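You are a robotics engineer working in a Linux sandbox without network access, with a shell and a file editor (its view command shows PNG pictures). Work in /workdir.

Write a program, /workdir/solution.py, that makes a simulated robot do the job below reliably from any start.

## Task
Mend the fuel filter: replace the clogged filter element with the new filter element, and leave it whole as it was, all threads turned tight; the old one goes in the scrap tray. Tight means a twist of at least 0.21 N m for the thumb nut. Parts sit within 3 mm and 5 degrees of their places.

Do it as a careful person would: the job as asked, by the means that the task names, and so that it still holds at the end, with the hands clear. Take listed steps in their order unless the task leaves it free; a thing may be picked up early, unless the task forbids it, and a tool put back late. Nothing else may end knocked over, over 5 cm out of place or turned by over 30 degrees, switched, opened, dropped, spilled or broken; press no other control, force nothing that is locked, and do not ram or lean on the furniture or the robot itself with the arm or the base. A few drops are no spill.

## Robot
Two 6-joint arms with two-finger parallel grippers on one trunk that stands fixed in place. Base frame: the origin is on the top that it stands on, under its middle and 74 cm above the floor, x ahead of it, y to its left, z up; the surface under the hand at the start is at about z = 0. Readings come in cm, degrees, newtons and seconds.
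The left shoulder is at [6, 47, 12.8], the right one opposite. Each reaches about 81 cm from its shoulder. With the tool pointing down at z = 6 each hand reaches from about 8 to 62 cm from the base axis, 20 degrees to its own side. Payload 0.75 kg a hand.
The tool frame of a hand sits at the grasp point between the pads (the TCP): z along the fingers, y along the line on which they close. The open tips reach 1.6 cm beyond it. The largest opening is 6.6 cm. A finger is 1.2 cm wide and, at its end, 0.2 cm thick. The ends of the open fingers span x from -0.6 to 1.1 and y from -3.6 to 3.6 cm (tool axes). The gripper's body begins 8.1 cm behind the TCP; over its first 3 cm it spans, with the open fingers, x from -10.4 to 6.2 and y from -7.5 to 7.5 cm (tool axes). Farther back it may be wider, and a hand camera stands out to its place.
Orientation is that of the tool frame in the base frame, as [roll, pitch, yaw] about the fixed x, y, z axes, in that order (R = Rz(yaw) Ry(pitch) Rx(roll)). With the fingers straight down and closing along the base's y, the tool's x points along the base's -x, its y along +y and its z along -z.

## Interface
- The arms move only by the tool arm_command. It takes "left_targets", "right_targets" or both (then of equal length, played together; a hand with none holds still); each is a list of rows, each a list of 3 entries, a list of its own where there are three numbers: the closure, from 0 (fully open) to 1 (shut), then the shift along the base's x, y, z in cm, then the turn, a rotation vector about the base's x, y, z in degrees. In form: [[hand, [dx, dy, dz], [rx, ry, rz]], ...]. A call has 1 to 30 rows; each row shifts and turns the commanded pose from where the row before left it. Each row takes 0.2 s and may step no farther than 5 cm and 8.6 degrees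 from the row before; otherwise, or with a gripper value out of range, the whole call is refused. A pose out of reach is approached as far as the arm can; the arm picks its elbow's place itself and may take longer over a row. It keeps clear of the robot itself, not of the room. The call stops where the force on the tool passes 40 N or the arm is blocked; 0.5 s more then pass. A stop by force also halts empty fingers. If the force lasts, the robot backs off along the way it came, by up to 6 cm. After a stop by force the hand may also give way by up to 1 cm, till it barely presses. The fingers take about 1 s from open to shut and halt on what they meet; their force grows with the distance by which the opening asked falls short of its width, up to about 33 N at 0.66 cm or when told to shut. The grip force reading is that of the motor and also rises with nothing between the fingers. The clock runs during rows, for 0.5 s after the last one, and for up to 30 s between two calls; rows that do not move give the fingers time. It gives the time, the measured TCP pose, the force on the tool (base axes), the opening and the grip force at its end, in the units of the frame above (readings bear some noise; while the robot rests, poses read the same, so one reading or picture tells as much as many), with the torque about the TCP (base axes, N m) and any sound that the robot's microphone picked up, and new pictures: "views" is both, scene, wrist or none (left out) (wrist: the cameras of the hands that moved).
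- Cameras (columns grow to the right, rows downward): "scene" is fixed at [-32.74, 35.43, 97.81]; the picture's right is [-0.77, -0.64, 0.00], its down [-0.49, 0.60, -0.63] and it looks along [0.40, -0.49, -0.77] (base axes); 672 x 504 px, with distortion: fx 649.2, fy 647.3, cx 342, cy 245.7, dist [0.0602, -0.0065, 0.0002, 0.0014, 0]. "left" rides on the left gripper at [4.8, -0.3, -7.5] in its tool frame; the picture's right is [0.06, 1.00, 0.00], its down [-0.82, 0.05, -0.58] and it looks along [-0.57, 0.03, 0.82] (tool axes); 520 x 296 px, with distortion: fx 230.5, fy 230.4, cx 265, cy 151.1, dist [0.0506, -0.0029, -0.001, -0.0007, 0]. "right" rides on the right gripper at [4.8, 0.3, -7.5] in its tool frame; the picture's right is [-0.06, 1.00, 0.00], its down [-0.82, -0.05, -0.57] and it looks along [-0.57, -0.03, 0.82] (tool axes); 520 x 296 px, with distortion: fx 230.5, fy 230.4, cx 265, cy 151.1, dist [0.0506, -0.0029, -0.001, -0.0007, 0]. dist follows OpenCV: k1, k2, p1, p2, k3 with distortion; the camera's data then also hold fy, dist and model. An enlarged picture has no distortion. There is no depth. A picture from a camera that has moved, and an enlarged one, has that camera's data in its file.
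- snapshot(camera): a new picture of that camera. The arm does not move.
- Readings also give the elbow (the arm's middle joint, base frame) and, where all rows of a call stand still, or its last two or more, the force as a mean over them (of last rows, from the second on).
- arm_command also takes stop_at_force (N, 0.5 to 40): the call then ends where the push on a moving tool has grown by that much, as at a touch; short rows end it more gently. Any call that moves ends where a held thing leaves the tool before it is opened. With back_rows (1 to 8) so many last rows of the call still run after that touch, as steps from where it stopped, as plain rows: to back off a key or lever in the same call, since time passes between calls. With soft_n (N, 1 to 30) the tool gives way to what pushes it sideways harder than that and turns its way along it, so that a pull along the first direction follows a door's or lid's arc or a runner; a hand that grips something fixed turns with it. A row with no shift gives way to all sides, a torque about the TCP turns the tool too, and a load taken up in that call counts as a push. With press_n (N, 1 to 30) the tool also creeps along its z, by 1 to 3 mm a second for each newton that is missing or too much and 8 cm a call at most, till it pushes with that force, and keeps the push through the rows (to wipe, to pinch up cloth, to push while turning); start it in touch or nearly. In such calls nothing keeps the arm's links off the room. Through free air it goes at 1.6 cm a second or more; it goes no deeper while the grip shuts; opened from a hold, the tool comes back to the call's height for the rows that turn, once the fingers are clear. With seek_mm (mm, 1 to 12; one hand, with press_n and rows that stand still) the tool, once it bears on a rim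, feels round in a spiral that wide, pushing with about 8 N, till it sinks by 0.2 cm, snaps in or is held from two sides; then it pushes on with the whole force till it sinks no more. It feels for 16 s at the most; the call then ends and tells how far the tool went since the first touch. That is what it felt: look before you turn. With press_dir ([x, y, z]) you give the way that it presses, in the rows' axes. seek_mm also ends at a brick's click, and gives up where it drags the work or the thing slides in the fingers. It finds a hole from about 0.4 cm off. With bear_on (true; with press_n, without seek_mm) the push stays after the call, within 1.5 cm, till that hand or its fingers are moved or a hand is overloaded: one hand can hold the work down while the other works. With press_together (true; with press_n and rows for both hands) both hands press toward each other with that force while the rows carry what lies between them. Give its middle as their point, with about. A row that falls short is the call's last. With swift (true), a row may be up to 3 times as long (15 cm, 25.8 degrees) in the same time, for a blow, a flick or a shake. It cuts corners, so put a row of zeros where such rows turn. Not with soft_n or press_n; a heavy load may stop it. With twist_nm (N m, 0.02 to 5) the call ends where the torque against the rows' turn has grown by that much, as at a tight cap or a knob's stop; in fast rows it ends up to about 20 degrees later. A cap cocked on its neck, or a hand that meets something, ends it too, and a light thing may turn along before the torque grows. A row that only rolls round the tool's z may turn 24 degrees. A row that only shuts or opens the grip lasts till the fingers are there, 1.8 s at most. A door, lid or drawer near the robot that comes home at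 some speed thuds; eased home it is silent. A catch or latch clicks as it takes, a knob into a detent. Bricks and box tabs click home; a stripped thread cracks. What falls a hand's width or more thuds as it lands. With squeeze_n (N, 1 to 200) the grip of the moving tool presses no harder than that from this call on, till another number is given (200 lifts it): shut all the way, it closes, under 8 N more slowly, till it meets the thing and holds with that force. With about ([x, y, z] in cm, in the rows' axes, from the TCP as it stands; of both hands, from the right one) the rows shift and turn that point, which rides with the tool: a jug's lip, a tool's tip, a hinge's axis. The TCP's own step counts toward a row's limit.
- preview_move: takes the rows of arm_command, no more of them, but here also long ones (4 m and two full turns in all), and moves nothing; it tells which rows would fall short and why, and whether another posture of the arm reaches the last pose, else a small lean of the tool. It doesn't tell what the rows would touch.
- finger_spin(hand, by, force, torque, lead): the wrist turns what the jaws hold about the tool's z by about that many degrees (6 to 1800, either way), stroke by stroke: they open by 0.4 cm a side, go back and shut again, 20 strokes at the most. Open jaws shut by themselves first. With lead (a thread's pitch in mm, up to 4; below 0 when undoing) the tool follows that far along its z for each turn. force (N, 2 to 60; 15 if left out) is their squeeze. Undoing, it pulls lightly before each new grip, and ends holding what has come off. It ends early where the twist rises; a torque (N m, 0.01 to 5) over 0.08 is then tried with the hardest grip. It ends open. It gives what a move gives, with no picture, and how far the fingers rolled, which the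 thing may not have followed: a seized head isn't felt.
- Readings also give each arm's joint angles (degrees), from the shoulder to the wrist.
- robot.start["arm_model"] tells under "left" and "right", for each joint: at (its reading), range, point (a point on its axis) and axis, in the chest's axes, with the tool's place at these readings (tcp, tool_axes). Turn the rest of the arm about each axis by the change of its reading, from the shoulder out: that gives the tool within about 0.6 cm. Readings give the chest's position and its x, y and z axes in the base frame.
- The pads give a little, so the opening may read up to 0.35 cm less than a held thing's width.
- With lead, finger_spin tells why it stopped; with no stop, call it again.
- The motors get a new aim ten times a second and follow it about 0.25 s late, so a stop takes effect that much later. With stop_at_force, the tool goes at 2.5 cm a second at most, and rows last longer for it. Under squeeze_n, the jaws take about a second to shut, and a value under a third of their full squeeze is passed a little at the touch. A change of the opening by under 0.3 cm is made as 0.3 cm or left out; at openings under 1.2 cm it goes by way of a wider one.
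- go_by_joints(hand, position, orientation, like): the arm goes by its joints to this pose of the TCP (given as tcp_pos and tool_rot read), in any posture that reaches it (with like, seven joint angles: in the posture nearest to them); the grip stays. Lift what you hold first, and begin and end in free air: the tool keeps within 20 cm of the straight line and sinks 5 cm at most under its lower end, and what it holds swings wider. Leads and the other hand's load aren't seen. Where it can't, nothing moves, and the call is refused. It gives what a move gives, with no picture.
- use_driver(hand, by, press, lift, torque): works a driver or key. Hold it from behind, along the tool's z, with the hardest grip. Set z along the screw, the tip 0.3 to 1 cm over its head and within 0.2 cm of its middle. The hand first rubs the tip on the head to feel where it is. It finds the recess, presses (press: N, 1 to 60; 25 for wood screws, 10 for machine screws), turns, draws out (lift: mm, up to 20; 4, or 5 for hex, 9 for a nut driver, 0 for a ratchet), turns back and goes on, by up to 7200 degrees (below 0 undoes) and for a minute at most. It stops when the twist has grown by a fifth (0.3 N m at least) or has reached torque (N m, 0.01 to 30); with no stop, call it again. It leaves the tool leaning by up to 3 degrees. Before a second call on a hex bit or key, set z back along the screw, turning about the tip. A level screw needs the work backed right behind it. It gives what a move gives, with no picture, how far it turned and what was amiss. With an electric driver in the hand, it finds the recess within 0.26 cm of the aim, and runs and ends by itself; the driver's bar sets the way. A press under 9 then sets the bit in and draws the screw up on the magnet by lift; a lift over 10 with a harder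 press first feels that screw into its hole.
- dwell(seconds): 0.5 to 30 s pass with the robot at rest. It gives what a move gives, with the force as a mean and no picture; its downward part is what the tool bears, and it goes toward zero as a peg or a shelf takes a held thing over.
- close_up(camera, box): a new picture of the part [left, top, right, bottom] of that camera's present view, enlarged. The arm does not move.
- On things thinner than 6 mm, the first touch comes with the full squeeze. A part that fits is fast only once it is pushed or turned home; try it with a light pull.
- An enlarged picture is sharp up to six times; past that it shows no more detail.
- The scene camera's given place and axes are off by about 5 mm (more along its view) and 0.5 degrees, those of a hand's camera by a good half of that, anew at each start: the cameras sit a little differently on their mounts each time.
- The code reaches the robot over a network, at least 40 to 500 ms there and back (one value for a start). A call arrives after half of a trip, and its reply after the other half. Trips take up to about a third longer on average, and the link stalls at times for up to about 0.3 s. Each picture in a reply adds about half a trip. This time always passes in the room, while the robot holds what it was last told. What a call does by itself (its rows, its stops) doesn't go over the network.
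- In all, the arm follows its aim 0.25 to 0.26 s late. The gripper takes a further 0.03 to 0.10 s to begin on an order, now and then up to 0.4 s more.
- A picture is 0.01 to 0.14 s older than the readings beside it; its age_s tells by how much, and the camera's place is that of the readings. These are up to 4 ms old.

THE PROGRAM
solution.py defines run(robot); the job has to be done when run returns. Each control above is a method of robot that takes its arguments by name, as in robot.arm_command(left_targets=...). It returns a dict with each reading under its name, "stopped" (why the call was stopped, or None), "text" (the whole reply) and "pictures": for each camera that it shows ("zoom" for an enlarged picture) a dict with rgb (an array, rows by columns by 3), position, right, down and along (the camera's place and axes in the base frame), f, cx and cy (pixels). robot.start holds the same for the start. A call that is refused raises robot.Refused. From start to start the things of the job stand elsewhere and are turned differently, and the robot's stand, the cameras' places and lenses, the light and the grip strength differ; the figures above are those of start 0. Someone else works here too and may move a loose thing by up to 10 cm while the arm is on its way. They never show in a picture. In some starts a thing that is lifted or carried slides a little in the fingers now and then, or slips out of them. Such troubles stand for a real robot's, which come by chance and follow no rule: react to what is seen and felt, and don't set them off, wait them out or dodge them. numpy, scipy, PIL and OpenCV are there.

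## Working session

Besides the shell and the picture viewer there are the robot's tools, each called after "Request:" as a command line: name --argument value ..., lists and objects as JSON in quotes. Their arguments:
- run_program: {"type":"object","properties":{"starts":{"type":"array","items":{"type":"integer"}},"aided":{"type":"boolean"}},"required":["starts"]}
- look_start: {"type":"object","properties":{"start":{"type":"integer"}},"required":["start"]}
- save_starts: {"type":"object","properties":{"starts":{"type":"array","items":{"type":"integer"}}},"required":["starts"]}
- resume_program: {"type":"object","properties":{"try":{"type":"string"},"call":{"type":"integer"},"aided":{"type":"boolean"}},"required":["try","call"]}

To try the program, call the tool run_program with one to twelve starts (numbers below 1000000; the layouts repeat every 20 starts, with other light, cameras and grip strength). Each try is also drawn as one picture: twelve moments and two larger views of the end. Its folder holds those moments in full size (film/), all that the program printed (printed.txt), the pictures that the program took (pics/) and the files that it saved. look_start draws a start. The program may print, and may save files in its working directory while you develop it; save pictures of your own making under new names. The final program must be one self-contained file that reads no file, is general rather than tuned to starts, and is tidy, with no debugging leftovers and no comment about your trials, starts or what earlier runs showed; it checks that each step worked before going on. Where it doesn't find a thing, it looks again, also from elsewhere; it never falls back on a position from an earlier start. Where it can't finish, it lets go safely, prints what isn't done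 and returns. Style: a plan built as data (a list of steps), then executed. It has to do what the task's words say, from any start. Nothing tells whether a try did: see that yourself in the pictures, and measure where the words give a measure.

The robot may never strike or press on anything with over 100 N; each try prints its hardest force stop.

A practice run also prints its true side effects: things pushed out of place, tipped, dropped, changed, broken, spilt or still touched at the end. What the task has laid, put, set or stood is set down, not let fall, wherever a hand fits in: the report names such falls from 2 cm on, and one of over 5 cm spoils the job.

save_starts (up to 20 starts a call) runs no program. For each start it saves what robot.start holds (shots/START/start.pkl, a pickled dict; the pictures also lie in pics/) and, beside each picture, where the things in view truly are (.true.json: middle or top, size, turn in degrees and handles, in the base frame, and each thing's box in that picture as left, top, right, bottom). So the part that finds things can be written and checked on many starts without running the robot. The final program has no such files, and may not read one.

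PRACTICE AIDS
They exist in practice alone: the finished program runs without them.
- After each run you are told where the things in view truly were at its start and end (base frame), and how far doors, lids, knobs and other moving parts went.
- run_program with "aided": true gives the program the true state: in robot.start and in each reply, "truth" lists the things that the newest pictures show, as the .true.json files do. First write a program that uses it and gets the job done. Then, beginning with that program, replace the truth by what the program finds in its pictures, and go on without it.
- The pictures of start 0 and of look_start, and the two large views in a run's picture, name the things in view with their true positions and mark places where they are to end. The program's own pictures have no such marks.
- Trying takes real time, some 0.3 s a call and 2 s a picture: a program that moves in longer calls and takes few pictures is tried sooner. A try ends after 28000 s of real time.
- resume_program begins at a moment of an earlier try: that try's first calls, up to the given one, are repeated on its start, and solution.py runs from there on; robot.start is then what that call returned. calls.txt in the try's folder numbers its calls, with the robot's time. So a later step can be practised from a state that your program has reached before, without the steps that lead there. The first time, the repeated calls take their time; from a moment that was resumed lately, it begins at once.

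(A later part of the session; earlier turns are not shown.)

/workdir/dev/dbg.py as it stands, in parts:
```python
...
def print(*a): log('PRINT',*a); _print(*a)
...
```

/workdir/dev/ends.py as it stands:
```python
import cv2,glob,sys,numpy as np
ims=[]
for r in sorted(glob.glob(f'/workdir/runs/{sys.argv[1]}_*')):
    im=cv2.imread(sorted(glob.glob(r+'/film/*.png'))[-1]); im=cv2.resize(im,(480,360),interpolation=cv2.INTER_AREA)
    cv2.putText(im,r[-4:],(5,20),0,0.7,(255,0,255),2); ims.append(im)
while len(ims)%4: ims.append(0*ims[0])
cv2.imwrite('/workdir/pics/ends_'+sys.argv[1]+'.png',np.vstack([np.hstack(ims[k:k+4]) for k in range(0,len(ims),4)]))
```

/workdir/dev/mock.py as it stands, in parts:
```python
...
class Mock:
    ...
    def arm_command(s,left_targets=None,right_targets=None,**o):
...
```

Request:
run_program --starts '[9010,9011,9012,9013,9014,9015,9016,9017,9018,9019]'

```text
start 9010: the program ran to its end; ended at 1165 s after 601 calls; force stops 0; side effects: none; picture: runs/083_start9010/film.png
truly, at the start (base frame, cm): new filter element middle [28.4, -13.1, 4.1], turned 99.0 degrees; filter cover middle [27.0, 5.0, 9.7], turned -90.0 degrees; thumb nut middle [27.0, 5.0, 13.5], turned -90.0 degrees; scrap top [30.0, 26.0, 0.4], turned -90.0 degrees; scrap tray middle [30.0, 26.0, 1.8], turned -90.0 degrees; valve pack middle [29.4, 41.0, 1.1], turned 180.0 degrees; leaflet middle [58.3, 1.5, 13.3], turned -95.0 degrees; ball bearing middle [3.4, 9.0, 0.7], turned -97.0 degrees
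truly, at the end (base frame, cm): filter cover middle [27.0, 5.0, 9.7], turned -97.0 degrees; thumb nut middle [27.0, 5.0, 13.5], turned -8.0 degrees; clogged filter element middle [29.8, 27.2, 4.5], turned -64.0 degrees; scrap top [30.0, 26.0, 0.4], turned -90.0 degrees; valve pack middle [29.4, 41.0, 1.1], turned 180.0 degrees; scrap tray middle [30.0, 26.0, 1.8], turned -90.0 degrees; duct tape middle [59.0, -50.0, 2.4], turned -30.0 degrees
unscrew the thumb nut: the thumb nut slipped out of the fingers
put the clogged element in the scrap tray: the clogged element slipped out of the fingers
put the new element in: the new element slipped out of the fingers
Done: the filter is whole and tight with the new element, and the old one is in the scrap tray.

start 9011: the program ran to its end; ended at 900 s after 542 calls; force stops 0; side effects: none; picture: runs/083_start9011/film.png
truly, at the start (base frame, cm): new filter element middle [36.9, -11.9, 4.1], turned 90.0 degrees; filter cover middle [27.0, 5.0, 9.7], turned -90.0 degrees; thumb nut middle [27.0, 5.0, 13.5], turned -90.0 degrees; scrap top [30.0, 26.0, 0.4], turned -90.0 degrees; scrap tray middle [30.0, 26.0, 1.8], turned -90.0 degrees; valve pack middle [29.4, 41.0, 1.1], turned 180.0 degrees; leaflet middle [58.4, 8.2, 13.3], turned -86.0 degrees; ball bearing middle [3.4, 9.0, 0.7], turned -97.0 degrees
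truly, at the end (base frame, cm): filter cover middle [26.9, 5.1, 9.7], turned -98.0 degrees; thumb nut middle [27.0, 5.0, 13.5], turned 59.0 degrees; clogged filter element middle [29.9, 27.3, 4.5], turned -80.0 degrees; valve pack middle [29.4, 41.0, 1.1], turned 180.0 degrees; scrap tray middle [30.0, 26.0, 1.8], turned -90.0 degrees; duct tape middle [59.0, -50.0, 2.4], turned -30.0 degrees
start the thumb nut on its thread: the thumb nut sits askew in the fingers
Done: the filter is whole and tight with the new element, and the old one is in the scrap tray.

start 9012: the program ran to its end; ended at 932 s after 545 calls; force stops 0; side effects: none; picture: runs/083_start9012/film.png
truly, at the start (base frame, cm): new filter element middle [22.3, -18.3, 4.1], turned -85.0 degrees; filter cover middle [27.0, 5.0, 9.7], turned -90.0 degrees; thumb nut middle [27.0, 5.0, 13.5], turned -90.0 degrees; scrap top [30.0, 26.0, 0.4], turned -90.0 degrees; scrap tray middle [30.0, 26.0, 1.8], turned -90.0 degrees; leaflet middle [54.0, 6.6, 13.3], turned -101.0 degrees; valve pack middle [29.4, 41.0, 1.1], turned 180.0 degrees; ball bearing middle [3.4, 9.0, 0.7], turned -97.0 degrees
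truly, at the end (base frame, cm): filter cover middle [26.9, 5.0, 9.7], turned -104.0 degrees; thumb nut middle [27.0, 5.0, 13.5], turned 63.0 degrees; clogged filter element middle [30.2, 27.0, 4.5], turned -57.0 degrees; scrap top [30.0, 26.0, 0.4], turned -90.0 degrees; valve pack middle [29.4, 41.0, 1.1], turned 180.0 degrees; scrap tray middle [30.0, 26.0, 1.8], turned -90.0 degrees; duct tape middle [59.0, -50.0, 2.4], turned -30.0 degrees
set the thumb nut aside: the thumb nut slipped out of the fingers
put the clogged element in the scrap tray: the clogged element slipped out of the fingers
Done: the filter is whole and tight with the new element, and the old one is in the scrap tray.

start 9013: the program ran to its end; ended at 742 s after 505 calls; force stops 0; side effects: none; picture: runs/083_start9013/film.png
truly, at the start (base frame, cm): new filter element middle [21.4, -22.8, 4.1], turned 125.0 degrees; filter cover middle [12.0, -10.0, 9.7], turned -90.0 degrees; thumb nut middle [12.0, -10.0, 13.5], turned -90.0 degrees; scrap top [15.0, 11.0, 0.4], turned -90.0 degrees; leaflet middle [42.2, -13.7, 13.3], turned -102.0 degrees; duct tape middle [44.0, -65.0, 2.4], turned -30.0 degrees; valve pack middle [14.4, 26.0, 1.1], turned 180.0 degrees
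truly, at the end (base frame, cm): filter cover middle [12.0, -10.0, 9.7], turned -85.0 degrees; thumb nut middle [12.0, -10.0, 13.5], turned 55.0 degrees; clogged filter element middle [15.1, 10.9, 4.5], turned -89.0 degrees; scrap top [15.0, 11.0, 0.4], turned -90.0 degrees; duct tape middle [44.0, -65.0, 2.4], turned -30.0 degrees; valve pack middle [14.4, 26.0, 1.1], turned 180.0 degrees; leaflet middle [42.2, -13.7, 13.3], turned -102.0 degrees
Done: the filter is whole and tight with the new element, and the old one is in the scrap tray.

start 9014: the program ran to its end; ended at 823 s after 524 calls; force stops 0; side effects: none; picture: runs/083_start9014/film.png
truly, at the start (base frame, cm): new filter element middle [6.1, -21.2, 4.1], turned 93.0 degrees; filter cover middle [12.0, -10.0, 9.7], turned -90.0 degrees; thumb nut middle [12.0, -10.0, 13.5], turned -90.0 degrees; scrap top [15.0, 11.0, 0.4], turned -90.0 degrees; duct tape middle [44.0, -65.0, 2.4], turned -30.0 degrees; valve pack middle [14.4, 26.0, 1.1], turned 180.0 degrees; leaflet middle [41.7, -3.5, 13.3], turned -99.0 degrees
truly, at the end (base frame, cm): filter cover middle [12.0, -10.0, 9.7], turned -86.0 degrees; thumb nut middle [12.0, -10.0, 13.5], turned 51.0 degrees; clogged filter element middle [15.0, 9.6, 4.5], turned -89.0 degrees; scrap top [15.0, 11.0, 0.4], turned -90.0 degrees; duct tape middle [44.0, -65.0, 2.4], turned -30.0 degrees; valve pack middle [14.4, 26.0, 1.1], turned 180.0 degrees
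put the new element in: the new element is not where it was
start the thumb nut on its thread: the thumb nut slipped out of the fingers
Done: the filter is whole and tight with the new element, and the old one is in the scrap tray.

start 9015: the program ran to its end; ended at 748 s after 481 calls; force stops 0; side effects: none; picture: runs/083_start9015/film.png
truly, at the start (base frame, cm): new filter element middle [15.2, -23.4, 4.1], turned -105.0 degrees; filter cover middle [12.0, -10.0, 9.7], turned -90.0 degrees; thumb nut middle [12.0, -10.0, 13.5], turned -90.0 degrees; scrap top [15.0, 11.0, 0.4], turned -90.0 degrees; leaflet middle [39.0, -15.6, 13.3], turned -88.0 degrees; duct tape middle [44.0, -65.0, 2.4], turned -30.0 degrees; valve pack middle [14.4, 26.0, 1.1], turned 180.0 degrees
truly, at the end (base frame, cm): filter cover middle [12.0, -10.0, 9.7], turned -83.0 degrees; thumb nut middle [12.0, -10.0, 13.5], turned 57.0 degrees; clogged filter element middle [15.2, 9.4, 4.5], turned -74.0 degrees; scrap top [15.0, 11.0, 0.4], turned -90.0 degrees; duct tape middle [44.0, -65.0, 2.4], turned -30.0 degrees; valve pack middle [14.4, 26.0, 1.1], turned 180.0 degrees; leaflet middle [39.0, -15.6, 13.3], turned -88.0 degrees
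Done: the filter is whole and tight with the new element, and the old one is in the scrap tray.

start 9016: the program ran to its end; ended at 715 s after 485 calls; force stops 0; side effects: none; picture: runs/083_start9016/film.png
truly, at the start (base frame, cm): new filter element middle [10.9, -24.4, 4.1], turned -32.0 degrees; filter cover middle [12.0, -10.0, 9.7], turned -90.0 degrees; thumb nut middle [12.0, -10.0, 13.5], turned -90.0 degrees; scrap top [15.0, 11.0, 0.4], turned -90.0 degrees; leaflet middle [33.6, -0.6, 13.3], turned -88.0 degrees; valve pack middle [14.4, 26.0, 1.1], turned 180.0 degrees; duct tape middle [44.0, -65.0, 2.4], turned -30.0 degrees
truly, at the end (base frame, cm): filter cover middle [11.9, -10.0, 9.7], turned -86.0 degrees; thumb nut middle [12.0, -10.0, 13.5], turned 58.0 degrees; clogged filter element middle [15.1, 9.3, 4.5], turned -121.0 degrees; duct tape middle [44.0, -65.0, 2.4], turned -30.0 degrees; valve pack middle [14.4, 26.0, 1.1], turned 180.0 degrees
Done: the filter is whole and tight with the new element, and the old one is in the scrap tray.

start 9017: the program ran to its end; ended at 796 s after 477 calls; force stops 0; side effects: none; picture: runs/083_start9017/film.png
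truly, at the start (base frame, cm): new filter element middle [15.6, -22.6, 4.1], turned 147.0 degrees; filter cover middle [27.0, -15.0, 9.7], turned -90.0 degrees; thumb nut middle [27.0, -15.0, 13.5], turned -90.0 degrees; scrap top [30.0, 6.0, 0.4], turned -90.0 degrees; valve pack middle [29.4, 21.0, 1.1], turned 180.0 degrees; leaflet middle [52.8, -8.5, 13.3], turned -94.0 degrees
truly, at the end (base frame, cm): filter cover middle [26.9, -15.0, 9.7], turned -89.0 degrees; thumb nut middle [27.0, -15.0, 13.5], turned 56.0 degrees; clogged filter element middle [30.1, 6.1, 4.5], turned -67.0 degrees; scrap top [30.0, 6.0, 0.4], turned -90.0 degrees; valve pack middle [29.4, 21.0, 1.1], turned 180.0 degrees
Done: the filter is whole and tight with the new element, and the old one is in the scrap tray.

start 9018: the program ran to its end; ended at 830 s after 467 calls; force stops 0; side effects: none; picture: runs/083_start9018/film.png
truly, at the start (base frame, cm): new filter element middle [20.5, -26.0, 4.1], turned -40.0 degrees; filter cover middle [12.0, -10.0, 9.7], turned -90.0 degrees; thumb nut middle [12.0, -10.0, 13.5], turned -90.0 degrees; scrap top [15.0, 11.0, 0.4], turned -90.0 degrees; leaflet middle [40.5, -1.3, 13.3], turned -101.0 degrees; duct tape middle [44.0, -65.0, 2.4], turned -30.0 degrees; valve pack middle [14.4, 26.0, 1.1], turned 180.0 degrees
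truly, at the end (base frame, cm): filter cover middle [12.0, -10.0, 9.7], turned -84.0 degrees; thumb nut middle [12.0, -10.0, 13.5], turned 57.0 degrees; clogged filter element middle [14.9, 9.7, 4.5], turned -88.0 degrees; scrap top [15.0, 11.1, 0.4], turned -90.0 degrees; duct tape middle [44.0, -65.0, 2.4], turned -30.0 degrees; valve pack middle [14.4, 26.0, 1.1], turned 180.0 degrees
Done: the filter is whole and tight with the new element, and the old one is in the scrap tray.

start 9019: the program ran to its end; ended at 833 s after 506 calls; force stops 0; side effects: none; picture: runs/083_start9019/film.png
truly, at the start (base frame, cm): new filter element middle [11.2, 18.9, 4.1], turned -102.0 degrees; filter cover middle [13.0, 5.0, 9.7], turned 90.0 degrees; thumb nut middle [13.0, 5.0, 13.5], turned 90.0 degrees; scrap top [10.0, -16.0, 0.4], turned 90.0 degrees; valve pack middle [10.6, -31.0, 1.1], turned 0.0 degrees; ball bearing middle [36.6, 1.0, 0.7], turned 83.0 degrees
truly, at the end (base frame, cm): new filter element middle [13.0, 5.0, 5.9], turned -103.0 degrees; filter cover middle [13.0, 5.1, 9.7], turned 84.0 degrees; thumb nut middle [13.0, 5.0, 13.5], turned -121.0 degrees; clogged filter element middle [9.7, -17.2, 4.5], turned 122.0 degrees; scrap top [10.0, -15.9, 0.4], turned 90.0 degrees; valve pack middle [10.6, -31.0, 1.1], turned 0.0 degrees
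Done: the filter is whole and tight with the new element, and the old one is in the scrap tray.
```

```bash
cd /workdir && python3 dev/ends.py 082 && python3 dev/ends.py 083 && cat src/65_nut.py && tail -22 runs/083_start9010/calls.txt | cut -c1-260; ls dev/*.py | tr '\n' ' '; grep -l "twist\|tight" dev/*.py | head
```

```text
# ---------------------------------------------------------------- the thread

PITCH = 0.125
STROKE = 145.0  # the wrist rolls this far to either side
TIGHT = 0.33  # N m, with a margin over the 0.21 asked
MOST_STROKES = 16


class Thread:
    """The thumb nut on its stud, and the hand that turns it."""

    def __init__(self, hand, nut):
        self.hand, self.arm, self.nut = hand, hand.arm, nut
        self.turned = 0.0  # how many degrees the nut is off its seat
        self.length = None  # at how many degrees it came off
        self.free = []  # torque readings with the nut running free

    def twist(self):
        """The torque against turning home."""
        return self.arm.value("moment")[2]

    def regrip(self, roll):
        """Open, wind the wrist back to roll, centre the hand and shut."""
        self.arm.grip(self.nut.upright.width + 1.8)
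        self.hand.check(self.arm.roll(roll - self.arm.rolled()))
        place = self.hand.filter[:3, 3] + (0, 0, self.nut.seat + PITCH * np.clip(self.turned, 0, 2400) / 360)
        self.hand.settle(shift(*place) @ turn(z=yaw_of(self.arm.pose())) @ inv(self.nut.upright.hold), 0.1)
        self.hand.shut_on(self.nut, self.nut.upright)

    def comes_off(self):
        """Pull lightly at the nut. If the thread holds it, the hand stops pulling."""
        start = self.arm.pose()
        self.hand.move(shift(z=0.9) @ start, 0.2)
        if self.arm.pose()[2, 3] - start[2, 3] > 0.45 and self.arm.value("width") > self.nut.upright.width - 0.35:
            return True
        self.arm.relax()
        return False

    def undo(self):
        """Unscrew the nut and lift it off."""
        self.hand.approach(self.nut, self.nut.upright, rolls=[0])
        for _ in range(MOST_STROKES):
            self.regrip(STROKE)
            self.hand.check(self.arm.roll(-30, 5) and self.arm.roll(30 - 2 * STROKE))
            self.turned += 2 * STROKE
            if self.turned > 1200 and self.comes_off():
                self.turned = self.length = self.length or self.turned
                self.hand.lift(self.nut, self.nut.upright)
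                return
        raise Trouble("the thumb nut does not come off")

    def start(self):
        """Set the held nut on the stud and turn it until the thread has taken it."""
        hand, entry = self.hand, 1.0
        for _ in range(3):
            target = hand.offer(hand.filter @ shift(z=STUD_TOP - 0.5), entry, rolls=[-STROKE])
            skew = inv(hand.grip.hold) @ hand.hold
            if lean(skew) > 7 or norm(apply(skew, (0, 0, 1))[:2]) > 0.35:
                hand.grip = hand.grip._replace(tilt=None)
                raise Trouble("the thumb nut sits askew in the fingers")
            hand.insert(target, entry, 0.3)
            ran = self.arm.roll(2 * STROKE, 12, twist_nm=0.2)
            hand.check(True)
            self.free = [self.twist()]
            if not ran or not self.comes_off():
                self.length = self.length or self.turned
                self.nut.state, hand.part, self.turned = ON_FILTER, None, self.length - 2 * STROKE
                if not ran:
                    raise Trouble("the thumb nut binds on the thread")
                return
        raise Trouble("the thread does not take the thumb nut")

    def do_up(self):
        """Run the nut down, at first in whole strokes, then in short steps until it is tight."""
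        while self.turned > 2 * STROKE + 450:
            self.regrip(-STROKE)
            ran = self.arm.roll(2 * STROKE, twist_nm=0.15)
            self.turned = self.turned - 2 * STROKE if ran else 0.0
            self.free += [self.twist()] * ran
        for _ in range(MOST_STROKES):
            self.regrip(-STROKE)
            self.turned, twist = self.turned - 2 * STROKE, 0.0
            while self.arm.rolled() < STROKE or (twist > 0.1 and self.arm.rolled() < STROKE + 20):
                self.hand.check(self.arm.roll(2 if twist > 0.1 else 8, 4.1, rest=2))
                twist = self.twist() - np.median(self.free)
                if twist > TIGHT:
                    return
                if twist < 0.1:
                    self.free.append(self.twist())
        raise Trouble("the thumb nut does not get tight")


580 1125.0 s arm_command
581 1126.7 s arm_command
582 1128.4 s arm_command
583 1130.1 s arm_command
584 1131.8 s arm_command
585 1133.5 s arm_command
586 1135.2 s arm_command
587 1136.9 s arm_command
588 1138.6 s arm_command
589 1140.3 s arm_command
590 1142.1 s arm_command
591 1143.8 s arm_command
592 1145.5 s arm_command
593 1148.2 s arm_command
594 1148.6 s close_up
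595 1153.2 s arm_command
596 1153.6 s snapshot
597 1156.2 s arm_command
598 1156.6 s snapshot
599 1158.8 s arm_command
600 1163.1 s arm_command
601 1164.4 s arm_command
dev/cal.py dev/clean_039.py dev/clean_046.py dev/clean_058.py dev/clean_065.py dev/clean_068.py dev/clean_074.py dev/clean_079.py dev/clean_082.py dev/cmp.py dev/cycle.py dev/dbg.py dev/ends.py dev/err.py dev/exp1.py dev/exp10.py dev/exp11.py dev/exp2.py dev/exp3.py dev/exp4.py dev/exp5.py dev/exp6.py dev/exp7.py dev/exp8.py dev/exp9.py dev/feas.py dev/feas2.py dev/feas3.py dev/geo.py dev/geo2.py dev/lay.py dev/lib.py dev/lib0.py dev/maps.py dev/mock.py dev/plot.py dev/pole.py dev/refit.py dev/res9.py dev/stage.py dev/stage2.py dev/stress.py dev/study.py dev/sub.py dev/t1.py dev/t10.py dev/t11.py dev/t12.py dev/t13.py dev/t14.py dev/t15.py dev/t16.py dev/t17.py dev/t18.py dev/t19.py dev/t2.py dev/t20.py dev/t21.py dev/t22.py dev/t23.py dev/t24.py dev/t25.py dev/t26.py dev/t27.py dev/t3.py dev/t4.py dev/t40.py dev/t41.py dev/t42.py dev/t43.py dev/t44.py dev/t45.py dev/t46.py dev/t47.py dev/t48.py dev/t49.py dev/t5.py dev/t50.py dev/t51.py dev/t52.py dev/t53.py dev/t54.py dev/t55.py dev/t56.py dev/t6.py dev/t7.py dev/t8.py dev/t9.py dev/tbare.py dev/tcls.py dev/tfind.py dev/trk.py dev/clean_039.py
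dev/clean_046.py
dev/clean_058.py
dev/clean_065.py
dev/clean_068.py
dev/clean_074.py
dev/clean_079.py
dev/clean_082.py
dev/exp8.py
dev/exp9.py
```

View /workdir/pics/ends_082.png

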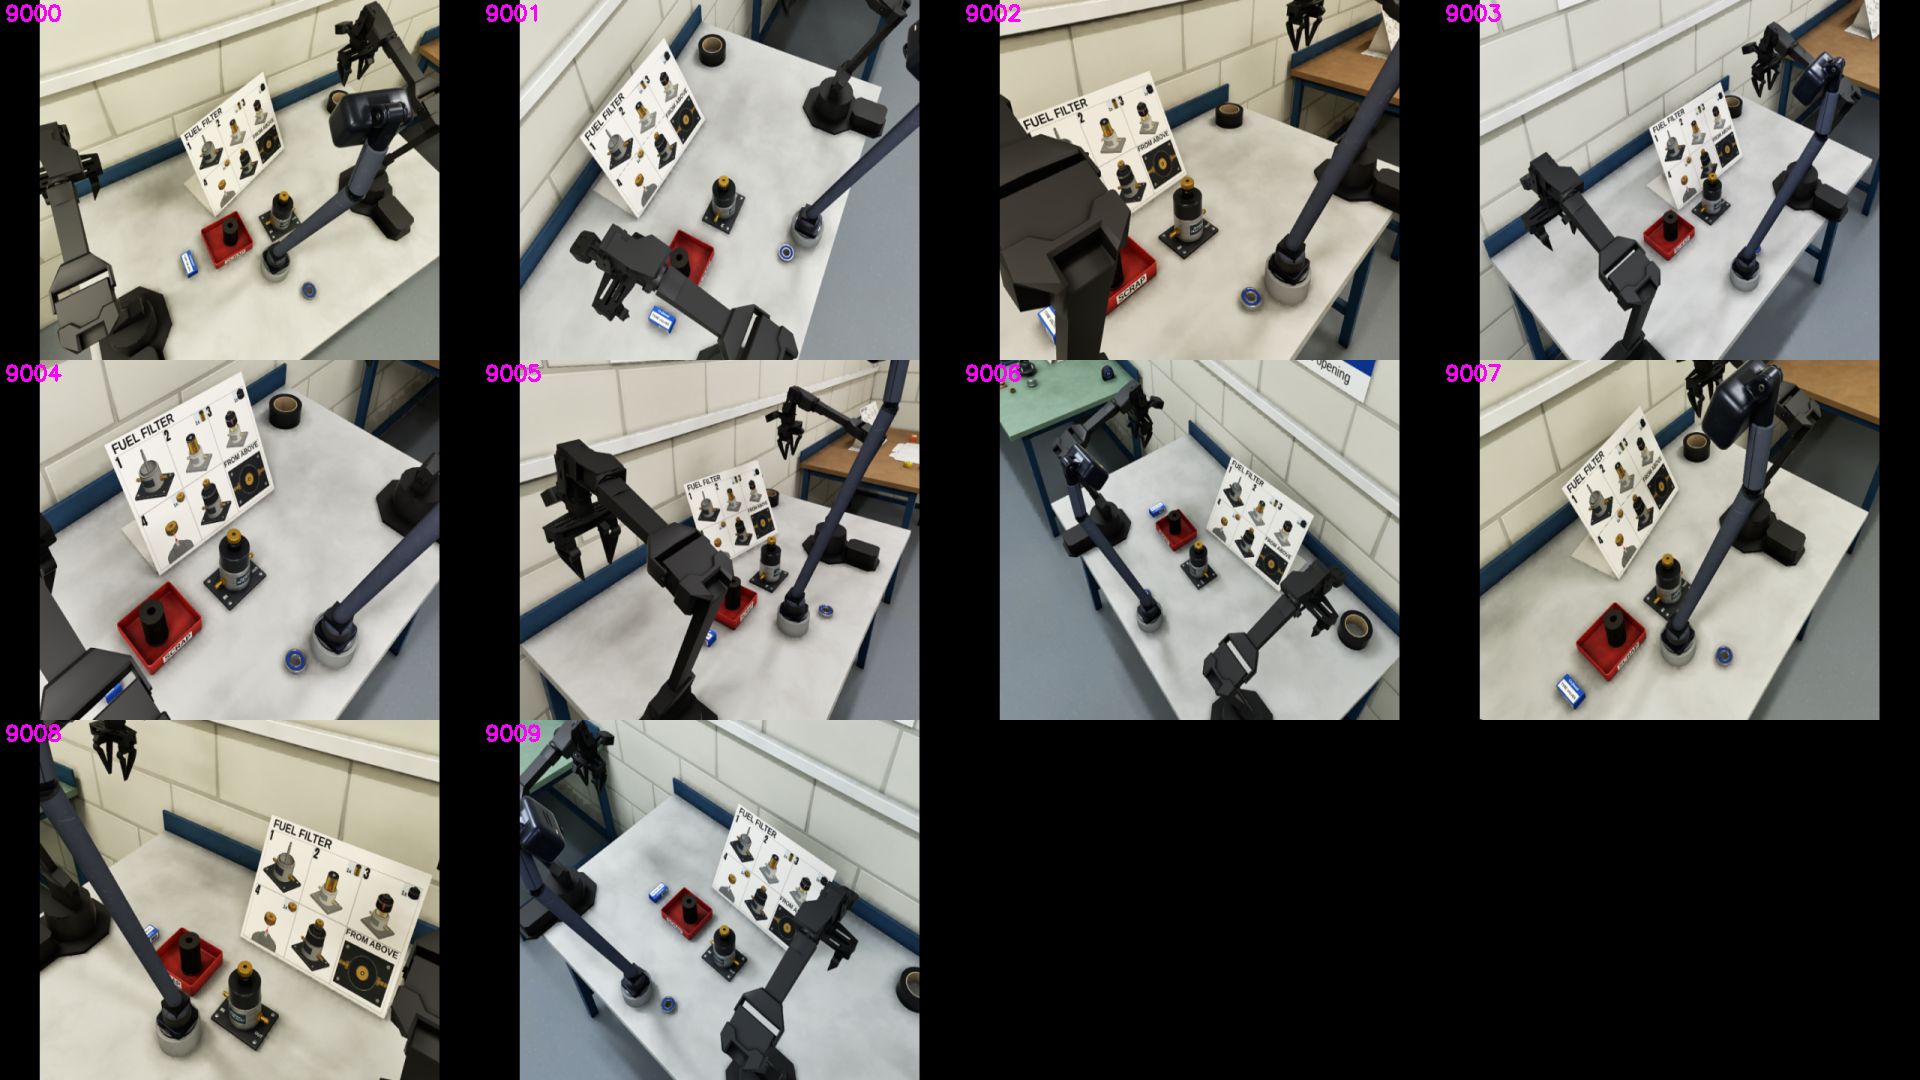

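View /workdir/pics/ends_083.png

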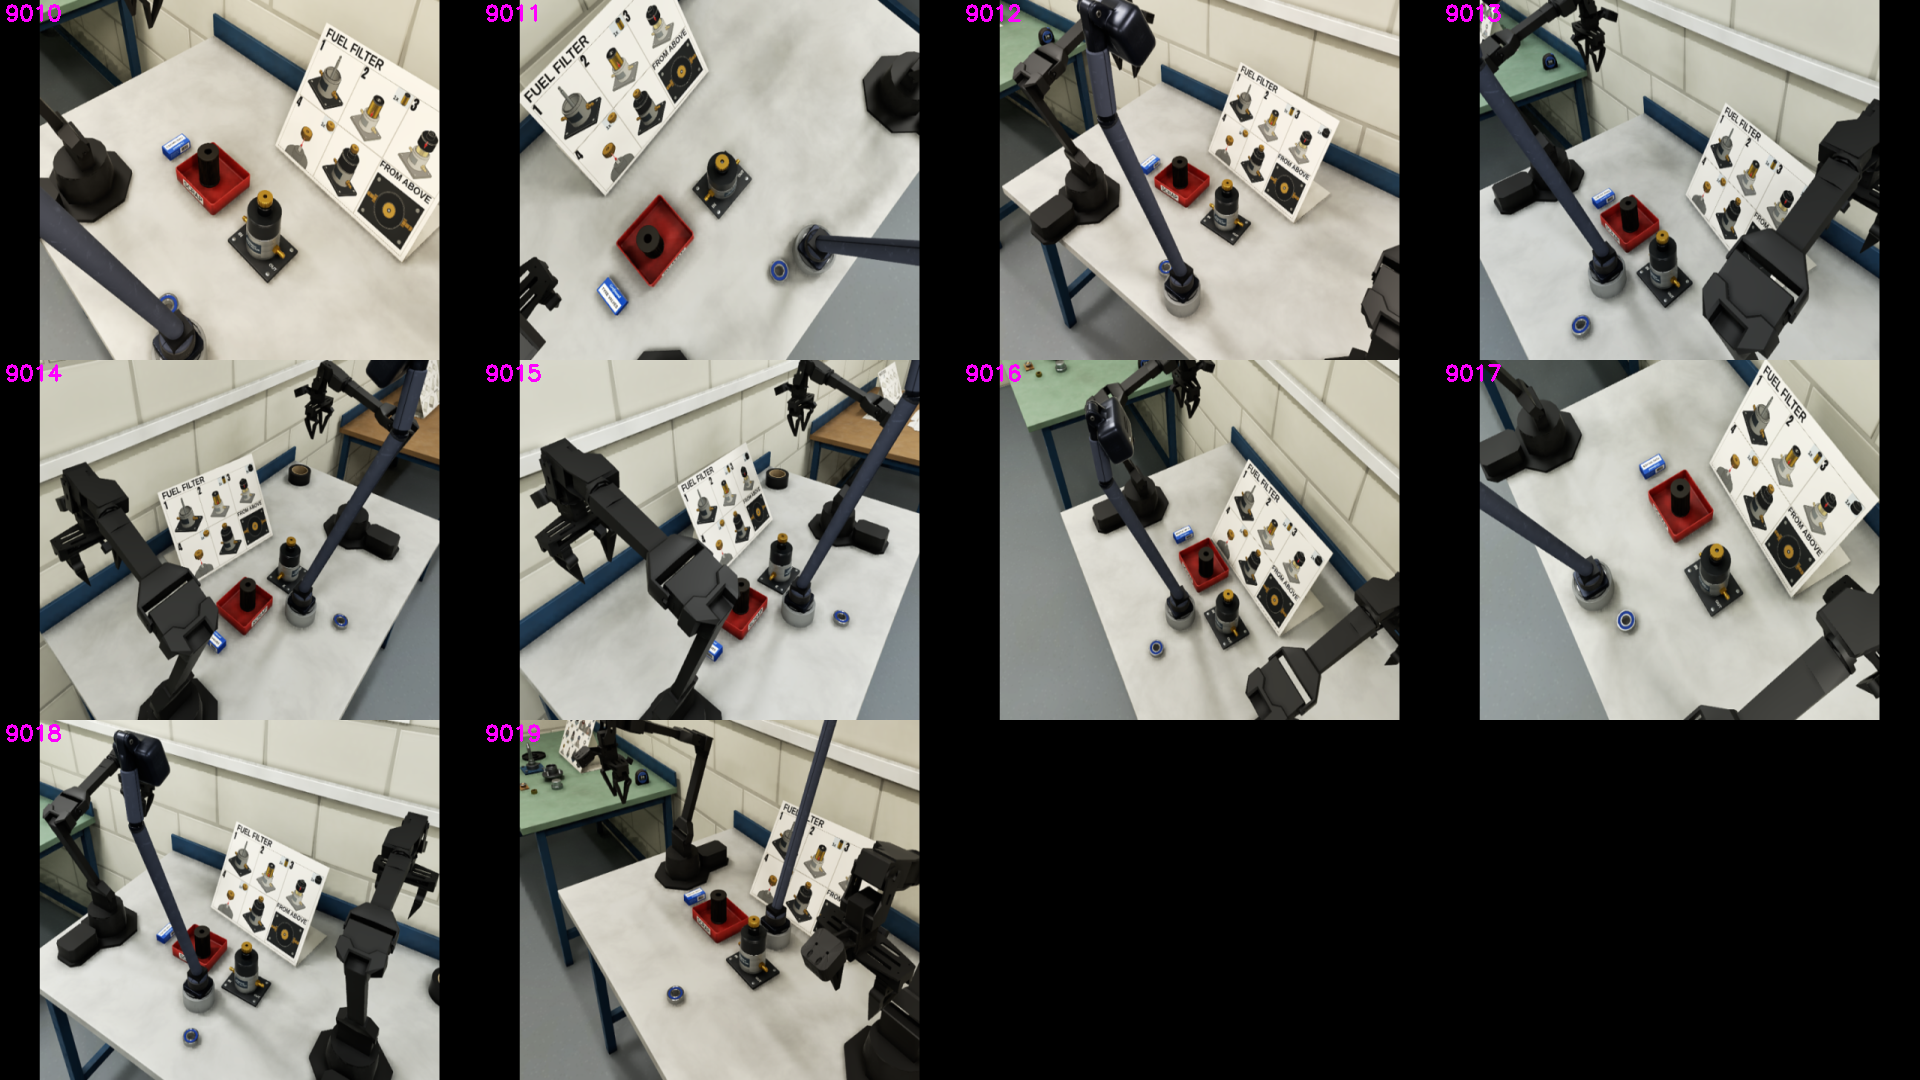

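```bash
cd /workdir && cat > dev/twist_test.py <<'EOF'
import numpy as np
def run(robot):
    s=robot.start
    side=min(('left','right'),key=lambda k:s[k+'_tcp_pos'][2]); print(side,s[side+'_tcp_pos'],s[side+'_width'])
    go=lambda c,a,n=1:robot.arm_command(**{side+'_targets':[[c,[0,0,0],[0,0,a/n]]]*n+[[c,[0,0,0],[0,0,0]]]*2})
    go(0,40,8); r=go(0,-10,4); base=r[side+'_moment'][2]; print('free',base,r[side+'_joint angles'][-1])
    r=go(1,0); print('shut',r[side+'_width'],r[side+'_moment'][2],r[side+'_joint angles'][-1])
    for k in range(30):
        r=go(1,-0.7); t=r[side+'_moment'][2]-base; print(k,round(t,2),r[side+'_joint angles'][-1])
        if t>0.27: break
    go(0,0); go(0,0)
EOF
cp dev/twist_test.py solution.py
```

```text
(no output)
```

Request:
resume_program --try "083_start9010" --call 593

```text
start 9010: the program ran to its end; ended at 1205 s after 35 calls; force stops 0; side effects: none; picture: runs/084_start9010/film.png
truly, at the start (base frame, cm): new filter element middle [28.4, -13.1, 4.1], turned 99.0 degrees; filter cover middle [27.0, 5.0, 9.7], turned -90.0 degrees; thumb nut middle [27.0, 5.0, 13.5], turned -90.0 degrees; scrap top [30.0, 26.0, 0.4], turned -90.0 degrees; scrap tray middle [30.0, 26.0, 1.8], turned -90.0 degrees; valve pack middle [29.4, 41.0, 1.1], turned 180.0 degrees; leaflet middle [58.3, 1.5, 13.3], turned -95.0 degrees; ball bearing middle [3.4, 9.0, 0.7], turned -97.0 degrees
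truly, at the end (base frame, cm): filter cover middle [27.0, 5.0, 9.7], turned -97.0 degrees; thumb nut middle [27.0, 5.0, 13.5], turned -8.0 degrees; clogged filter element middle [29.8, 27.2, 4.5], turned -64.0 degrees; scrap top [30.0, 26.0, 0.4], turned -90.0 degrees; scrap tray middle [30.0, 26.0, 1.8], turned -90.0 degrees; ball bearing middle [3.4, 9.0, 0.7], turned -97.0 degrees; leaflet middle [58.3, 1.5, 13.3], turned -95.0 degrees; valve pack middle [29.4, 41.0, 1.1], turned 180.0 degrees; duct tape middle [59.0, -50.0, 2.4], turned -30.0 degrees
left [24.17, 9.62, 21.41] 6.56
free 0.03 27.6
shut 0.0 0.06 27.5
0 0.01 27.0
1 0.0 26.4
2 -0.01 25.2
3 0.02 24.7
4 0.01 23.9
5 -0.02 23.2
6 -0.01 22.4
7 0.01 21.7
8 -0.03 21.0
9 -0.04 20.3
10 0.01 19.5
11 -0.03 19.0
12 0.01 18.3
13 -0.02 17.5
14 0.02 16.7
15 0.01 16.2
16 -0.01 15.4
17 0.0 14.6
18 0.0 14.0
19 -0.04 13.2
20 -0.01 12.8
21 -0.01 11.7
22 -0.02 11.0
23 -0.01 10.6
24 0.03 9.6
25 -0.01 8.8
26 0.05 8.3
27 0.01 7.5
28 -0.02 6.7
29 0.03 6.2
```

```bash
cd /workdir && cp dev/clean_082.py solution.py && cmp solution.py runs/083_start9010/solution.py && echo restored; ls -d runs/084*; cat runs/084*/printed.txt
```

```text
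restored
runs/084_start9010
left [24.17, 9.62, 21.41] 6.56
free 0.03 27.6
shut 0.0 0.06 27.5
0 0.01 27.0
1 0.0 26.4
2 -0.01 25.2
3 0.02 24.7
4 0.01 23.9
5 -0.02 23.2
6 -0.01 22.4
7 0.01 21.7
8 -0.03 21.0
9 -0.04 20.3
10 0.01 19.5
11 -0.03 19.0
12 0.01 18.3
13 -0.02 17.5
14 0.02 16.7
15 0.01 16.2
16 -0.01 15.4
17 0.0 14.6
18 0.0 14.0
19 -0.04 13.2
20 -0.01 12.8
21 -0.01 11.7
22 -0.02 11.0
23 -0.01 10.6
24 0.03 9.6
25 -0.01 8.8
26 0.05 8.3
27 0.01 7.5
28 -0.02 6.7
29 0.03 6.2
```

```bash
cd /workdir && cp dev/twist_test.py solution.py
```

```text
(no output)
```

Request:
resume_program --try "083_start9010" --call 592

```text
start 9010: the program ran to its end; ended at 1158 s after 6 calls; force stops 0; side effects: none; picture: runs/085_start9010/film.png
truly, at the start (base frame, cm): new filter element middle [28.4, -13.1, 4.1], turned 99.0 degrees; filter cover middle [27.0, 5.0, 9.7], turned -90.0 degrees; thumb nut middle [27.0, 5.0, 13.5], turned -90.0 degrees; scrap top [30.0, 26.0, 0.4], turned -90.0 degrees; scrap tray middle [30.0, 26.0, 1.8], turned -90.0 degrees; valve pack middle [29.4, 41.0, 1.1], turned 180.0 degrees; leaflet middle [58.3, 1.5, 13.3], turned -95.0 degrees; ball bearing middle [3.4, 9.0, 0.7], turned -97.0 degrees
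truly, at the end (base frame, cm): filter cover middle [27.0, 5.0, 9.7], turned -97.0 degrees; thumb nut middle [27.0, 5.0, 13.5], turned -8.0 degrees; clogged filter element middle [29.8, 27.2, 4.5], turned -64.0 degrees; scrap top [30.0, 26.0, 0.4], turned -90.0 degrees; scrap tray middle [30.0, 26.0, 1.8], turned -90.0 degrees; ball bearing middle [3.4, 9.0, 0.7], turned -97.0 degrees; leaflet middle [58.3, 1.5, 13.3], turned -95.0 degrees; valve pack middle [29.4, 41.0, 1.1], turned 180.0 degrees; duct tape middle [59.0, -50.0, 2.4], turned -30.0 degrees
left [26.69, 5.22, 14.89] 6.56
free 0.03 30.1
shut 3.09 0.13 30.1
0 0.38 30.0
```

```bash
cd /workdir && cp dev/clean_082.py solution.py && cmp solution.py runs/083_start9010/solution.py && echo restored
```

```text
restored
```

```bash
cd /workdir && cmp solution.py runs/083_start9019/solution.py && cmp solution.py runs/082_start9000/solution.py && echo "identical to the tested file"; python3 -m py_compile solution.py; grep -nE "open\(|truth|pickle|imwrite|TODO|debug|log\(" solution.py; grep -n "print(" solution.py; cat runs/08[23]_*/printed.txt | sed 's/.*: //' | sort | uniq -c
```

```text
identical to the tested file
1679:                    print(f"Looking for the filter again: {trouble}")
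1730:            print(f"Looking elsewhere for the {part.name}: {trouble}")
1952:            print(f"{step.title}: {trouble}")
1962:        print("Not done:", "; ".join(step.title for step in left))
1964:        print("Done: the filter is whole and tight with the new element, and the old one is in the scrap tray.")
      2 the clogged element slipped out of the fingers
      1 the cover is not where it was
      1 the cover slipped out of the fingers
     20 the filter is whole and tight with the new element, and the old one is in the scrap tray.
      1 the new element is not where it was
      1 the new element slipped out of the fingers
      2 the thumb nut is not where it was
      2 the thumb nut sits askew in the fingers
      4 the thumb nut slipped out of the fingers
```

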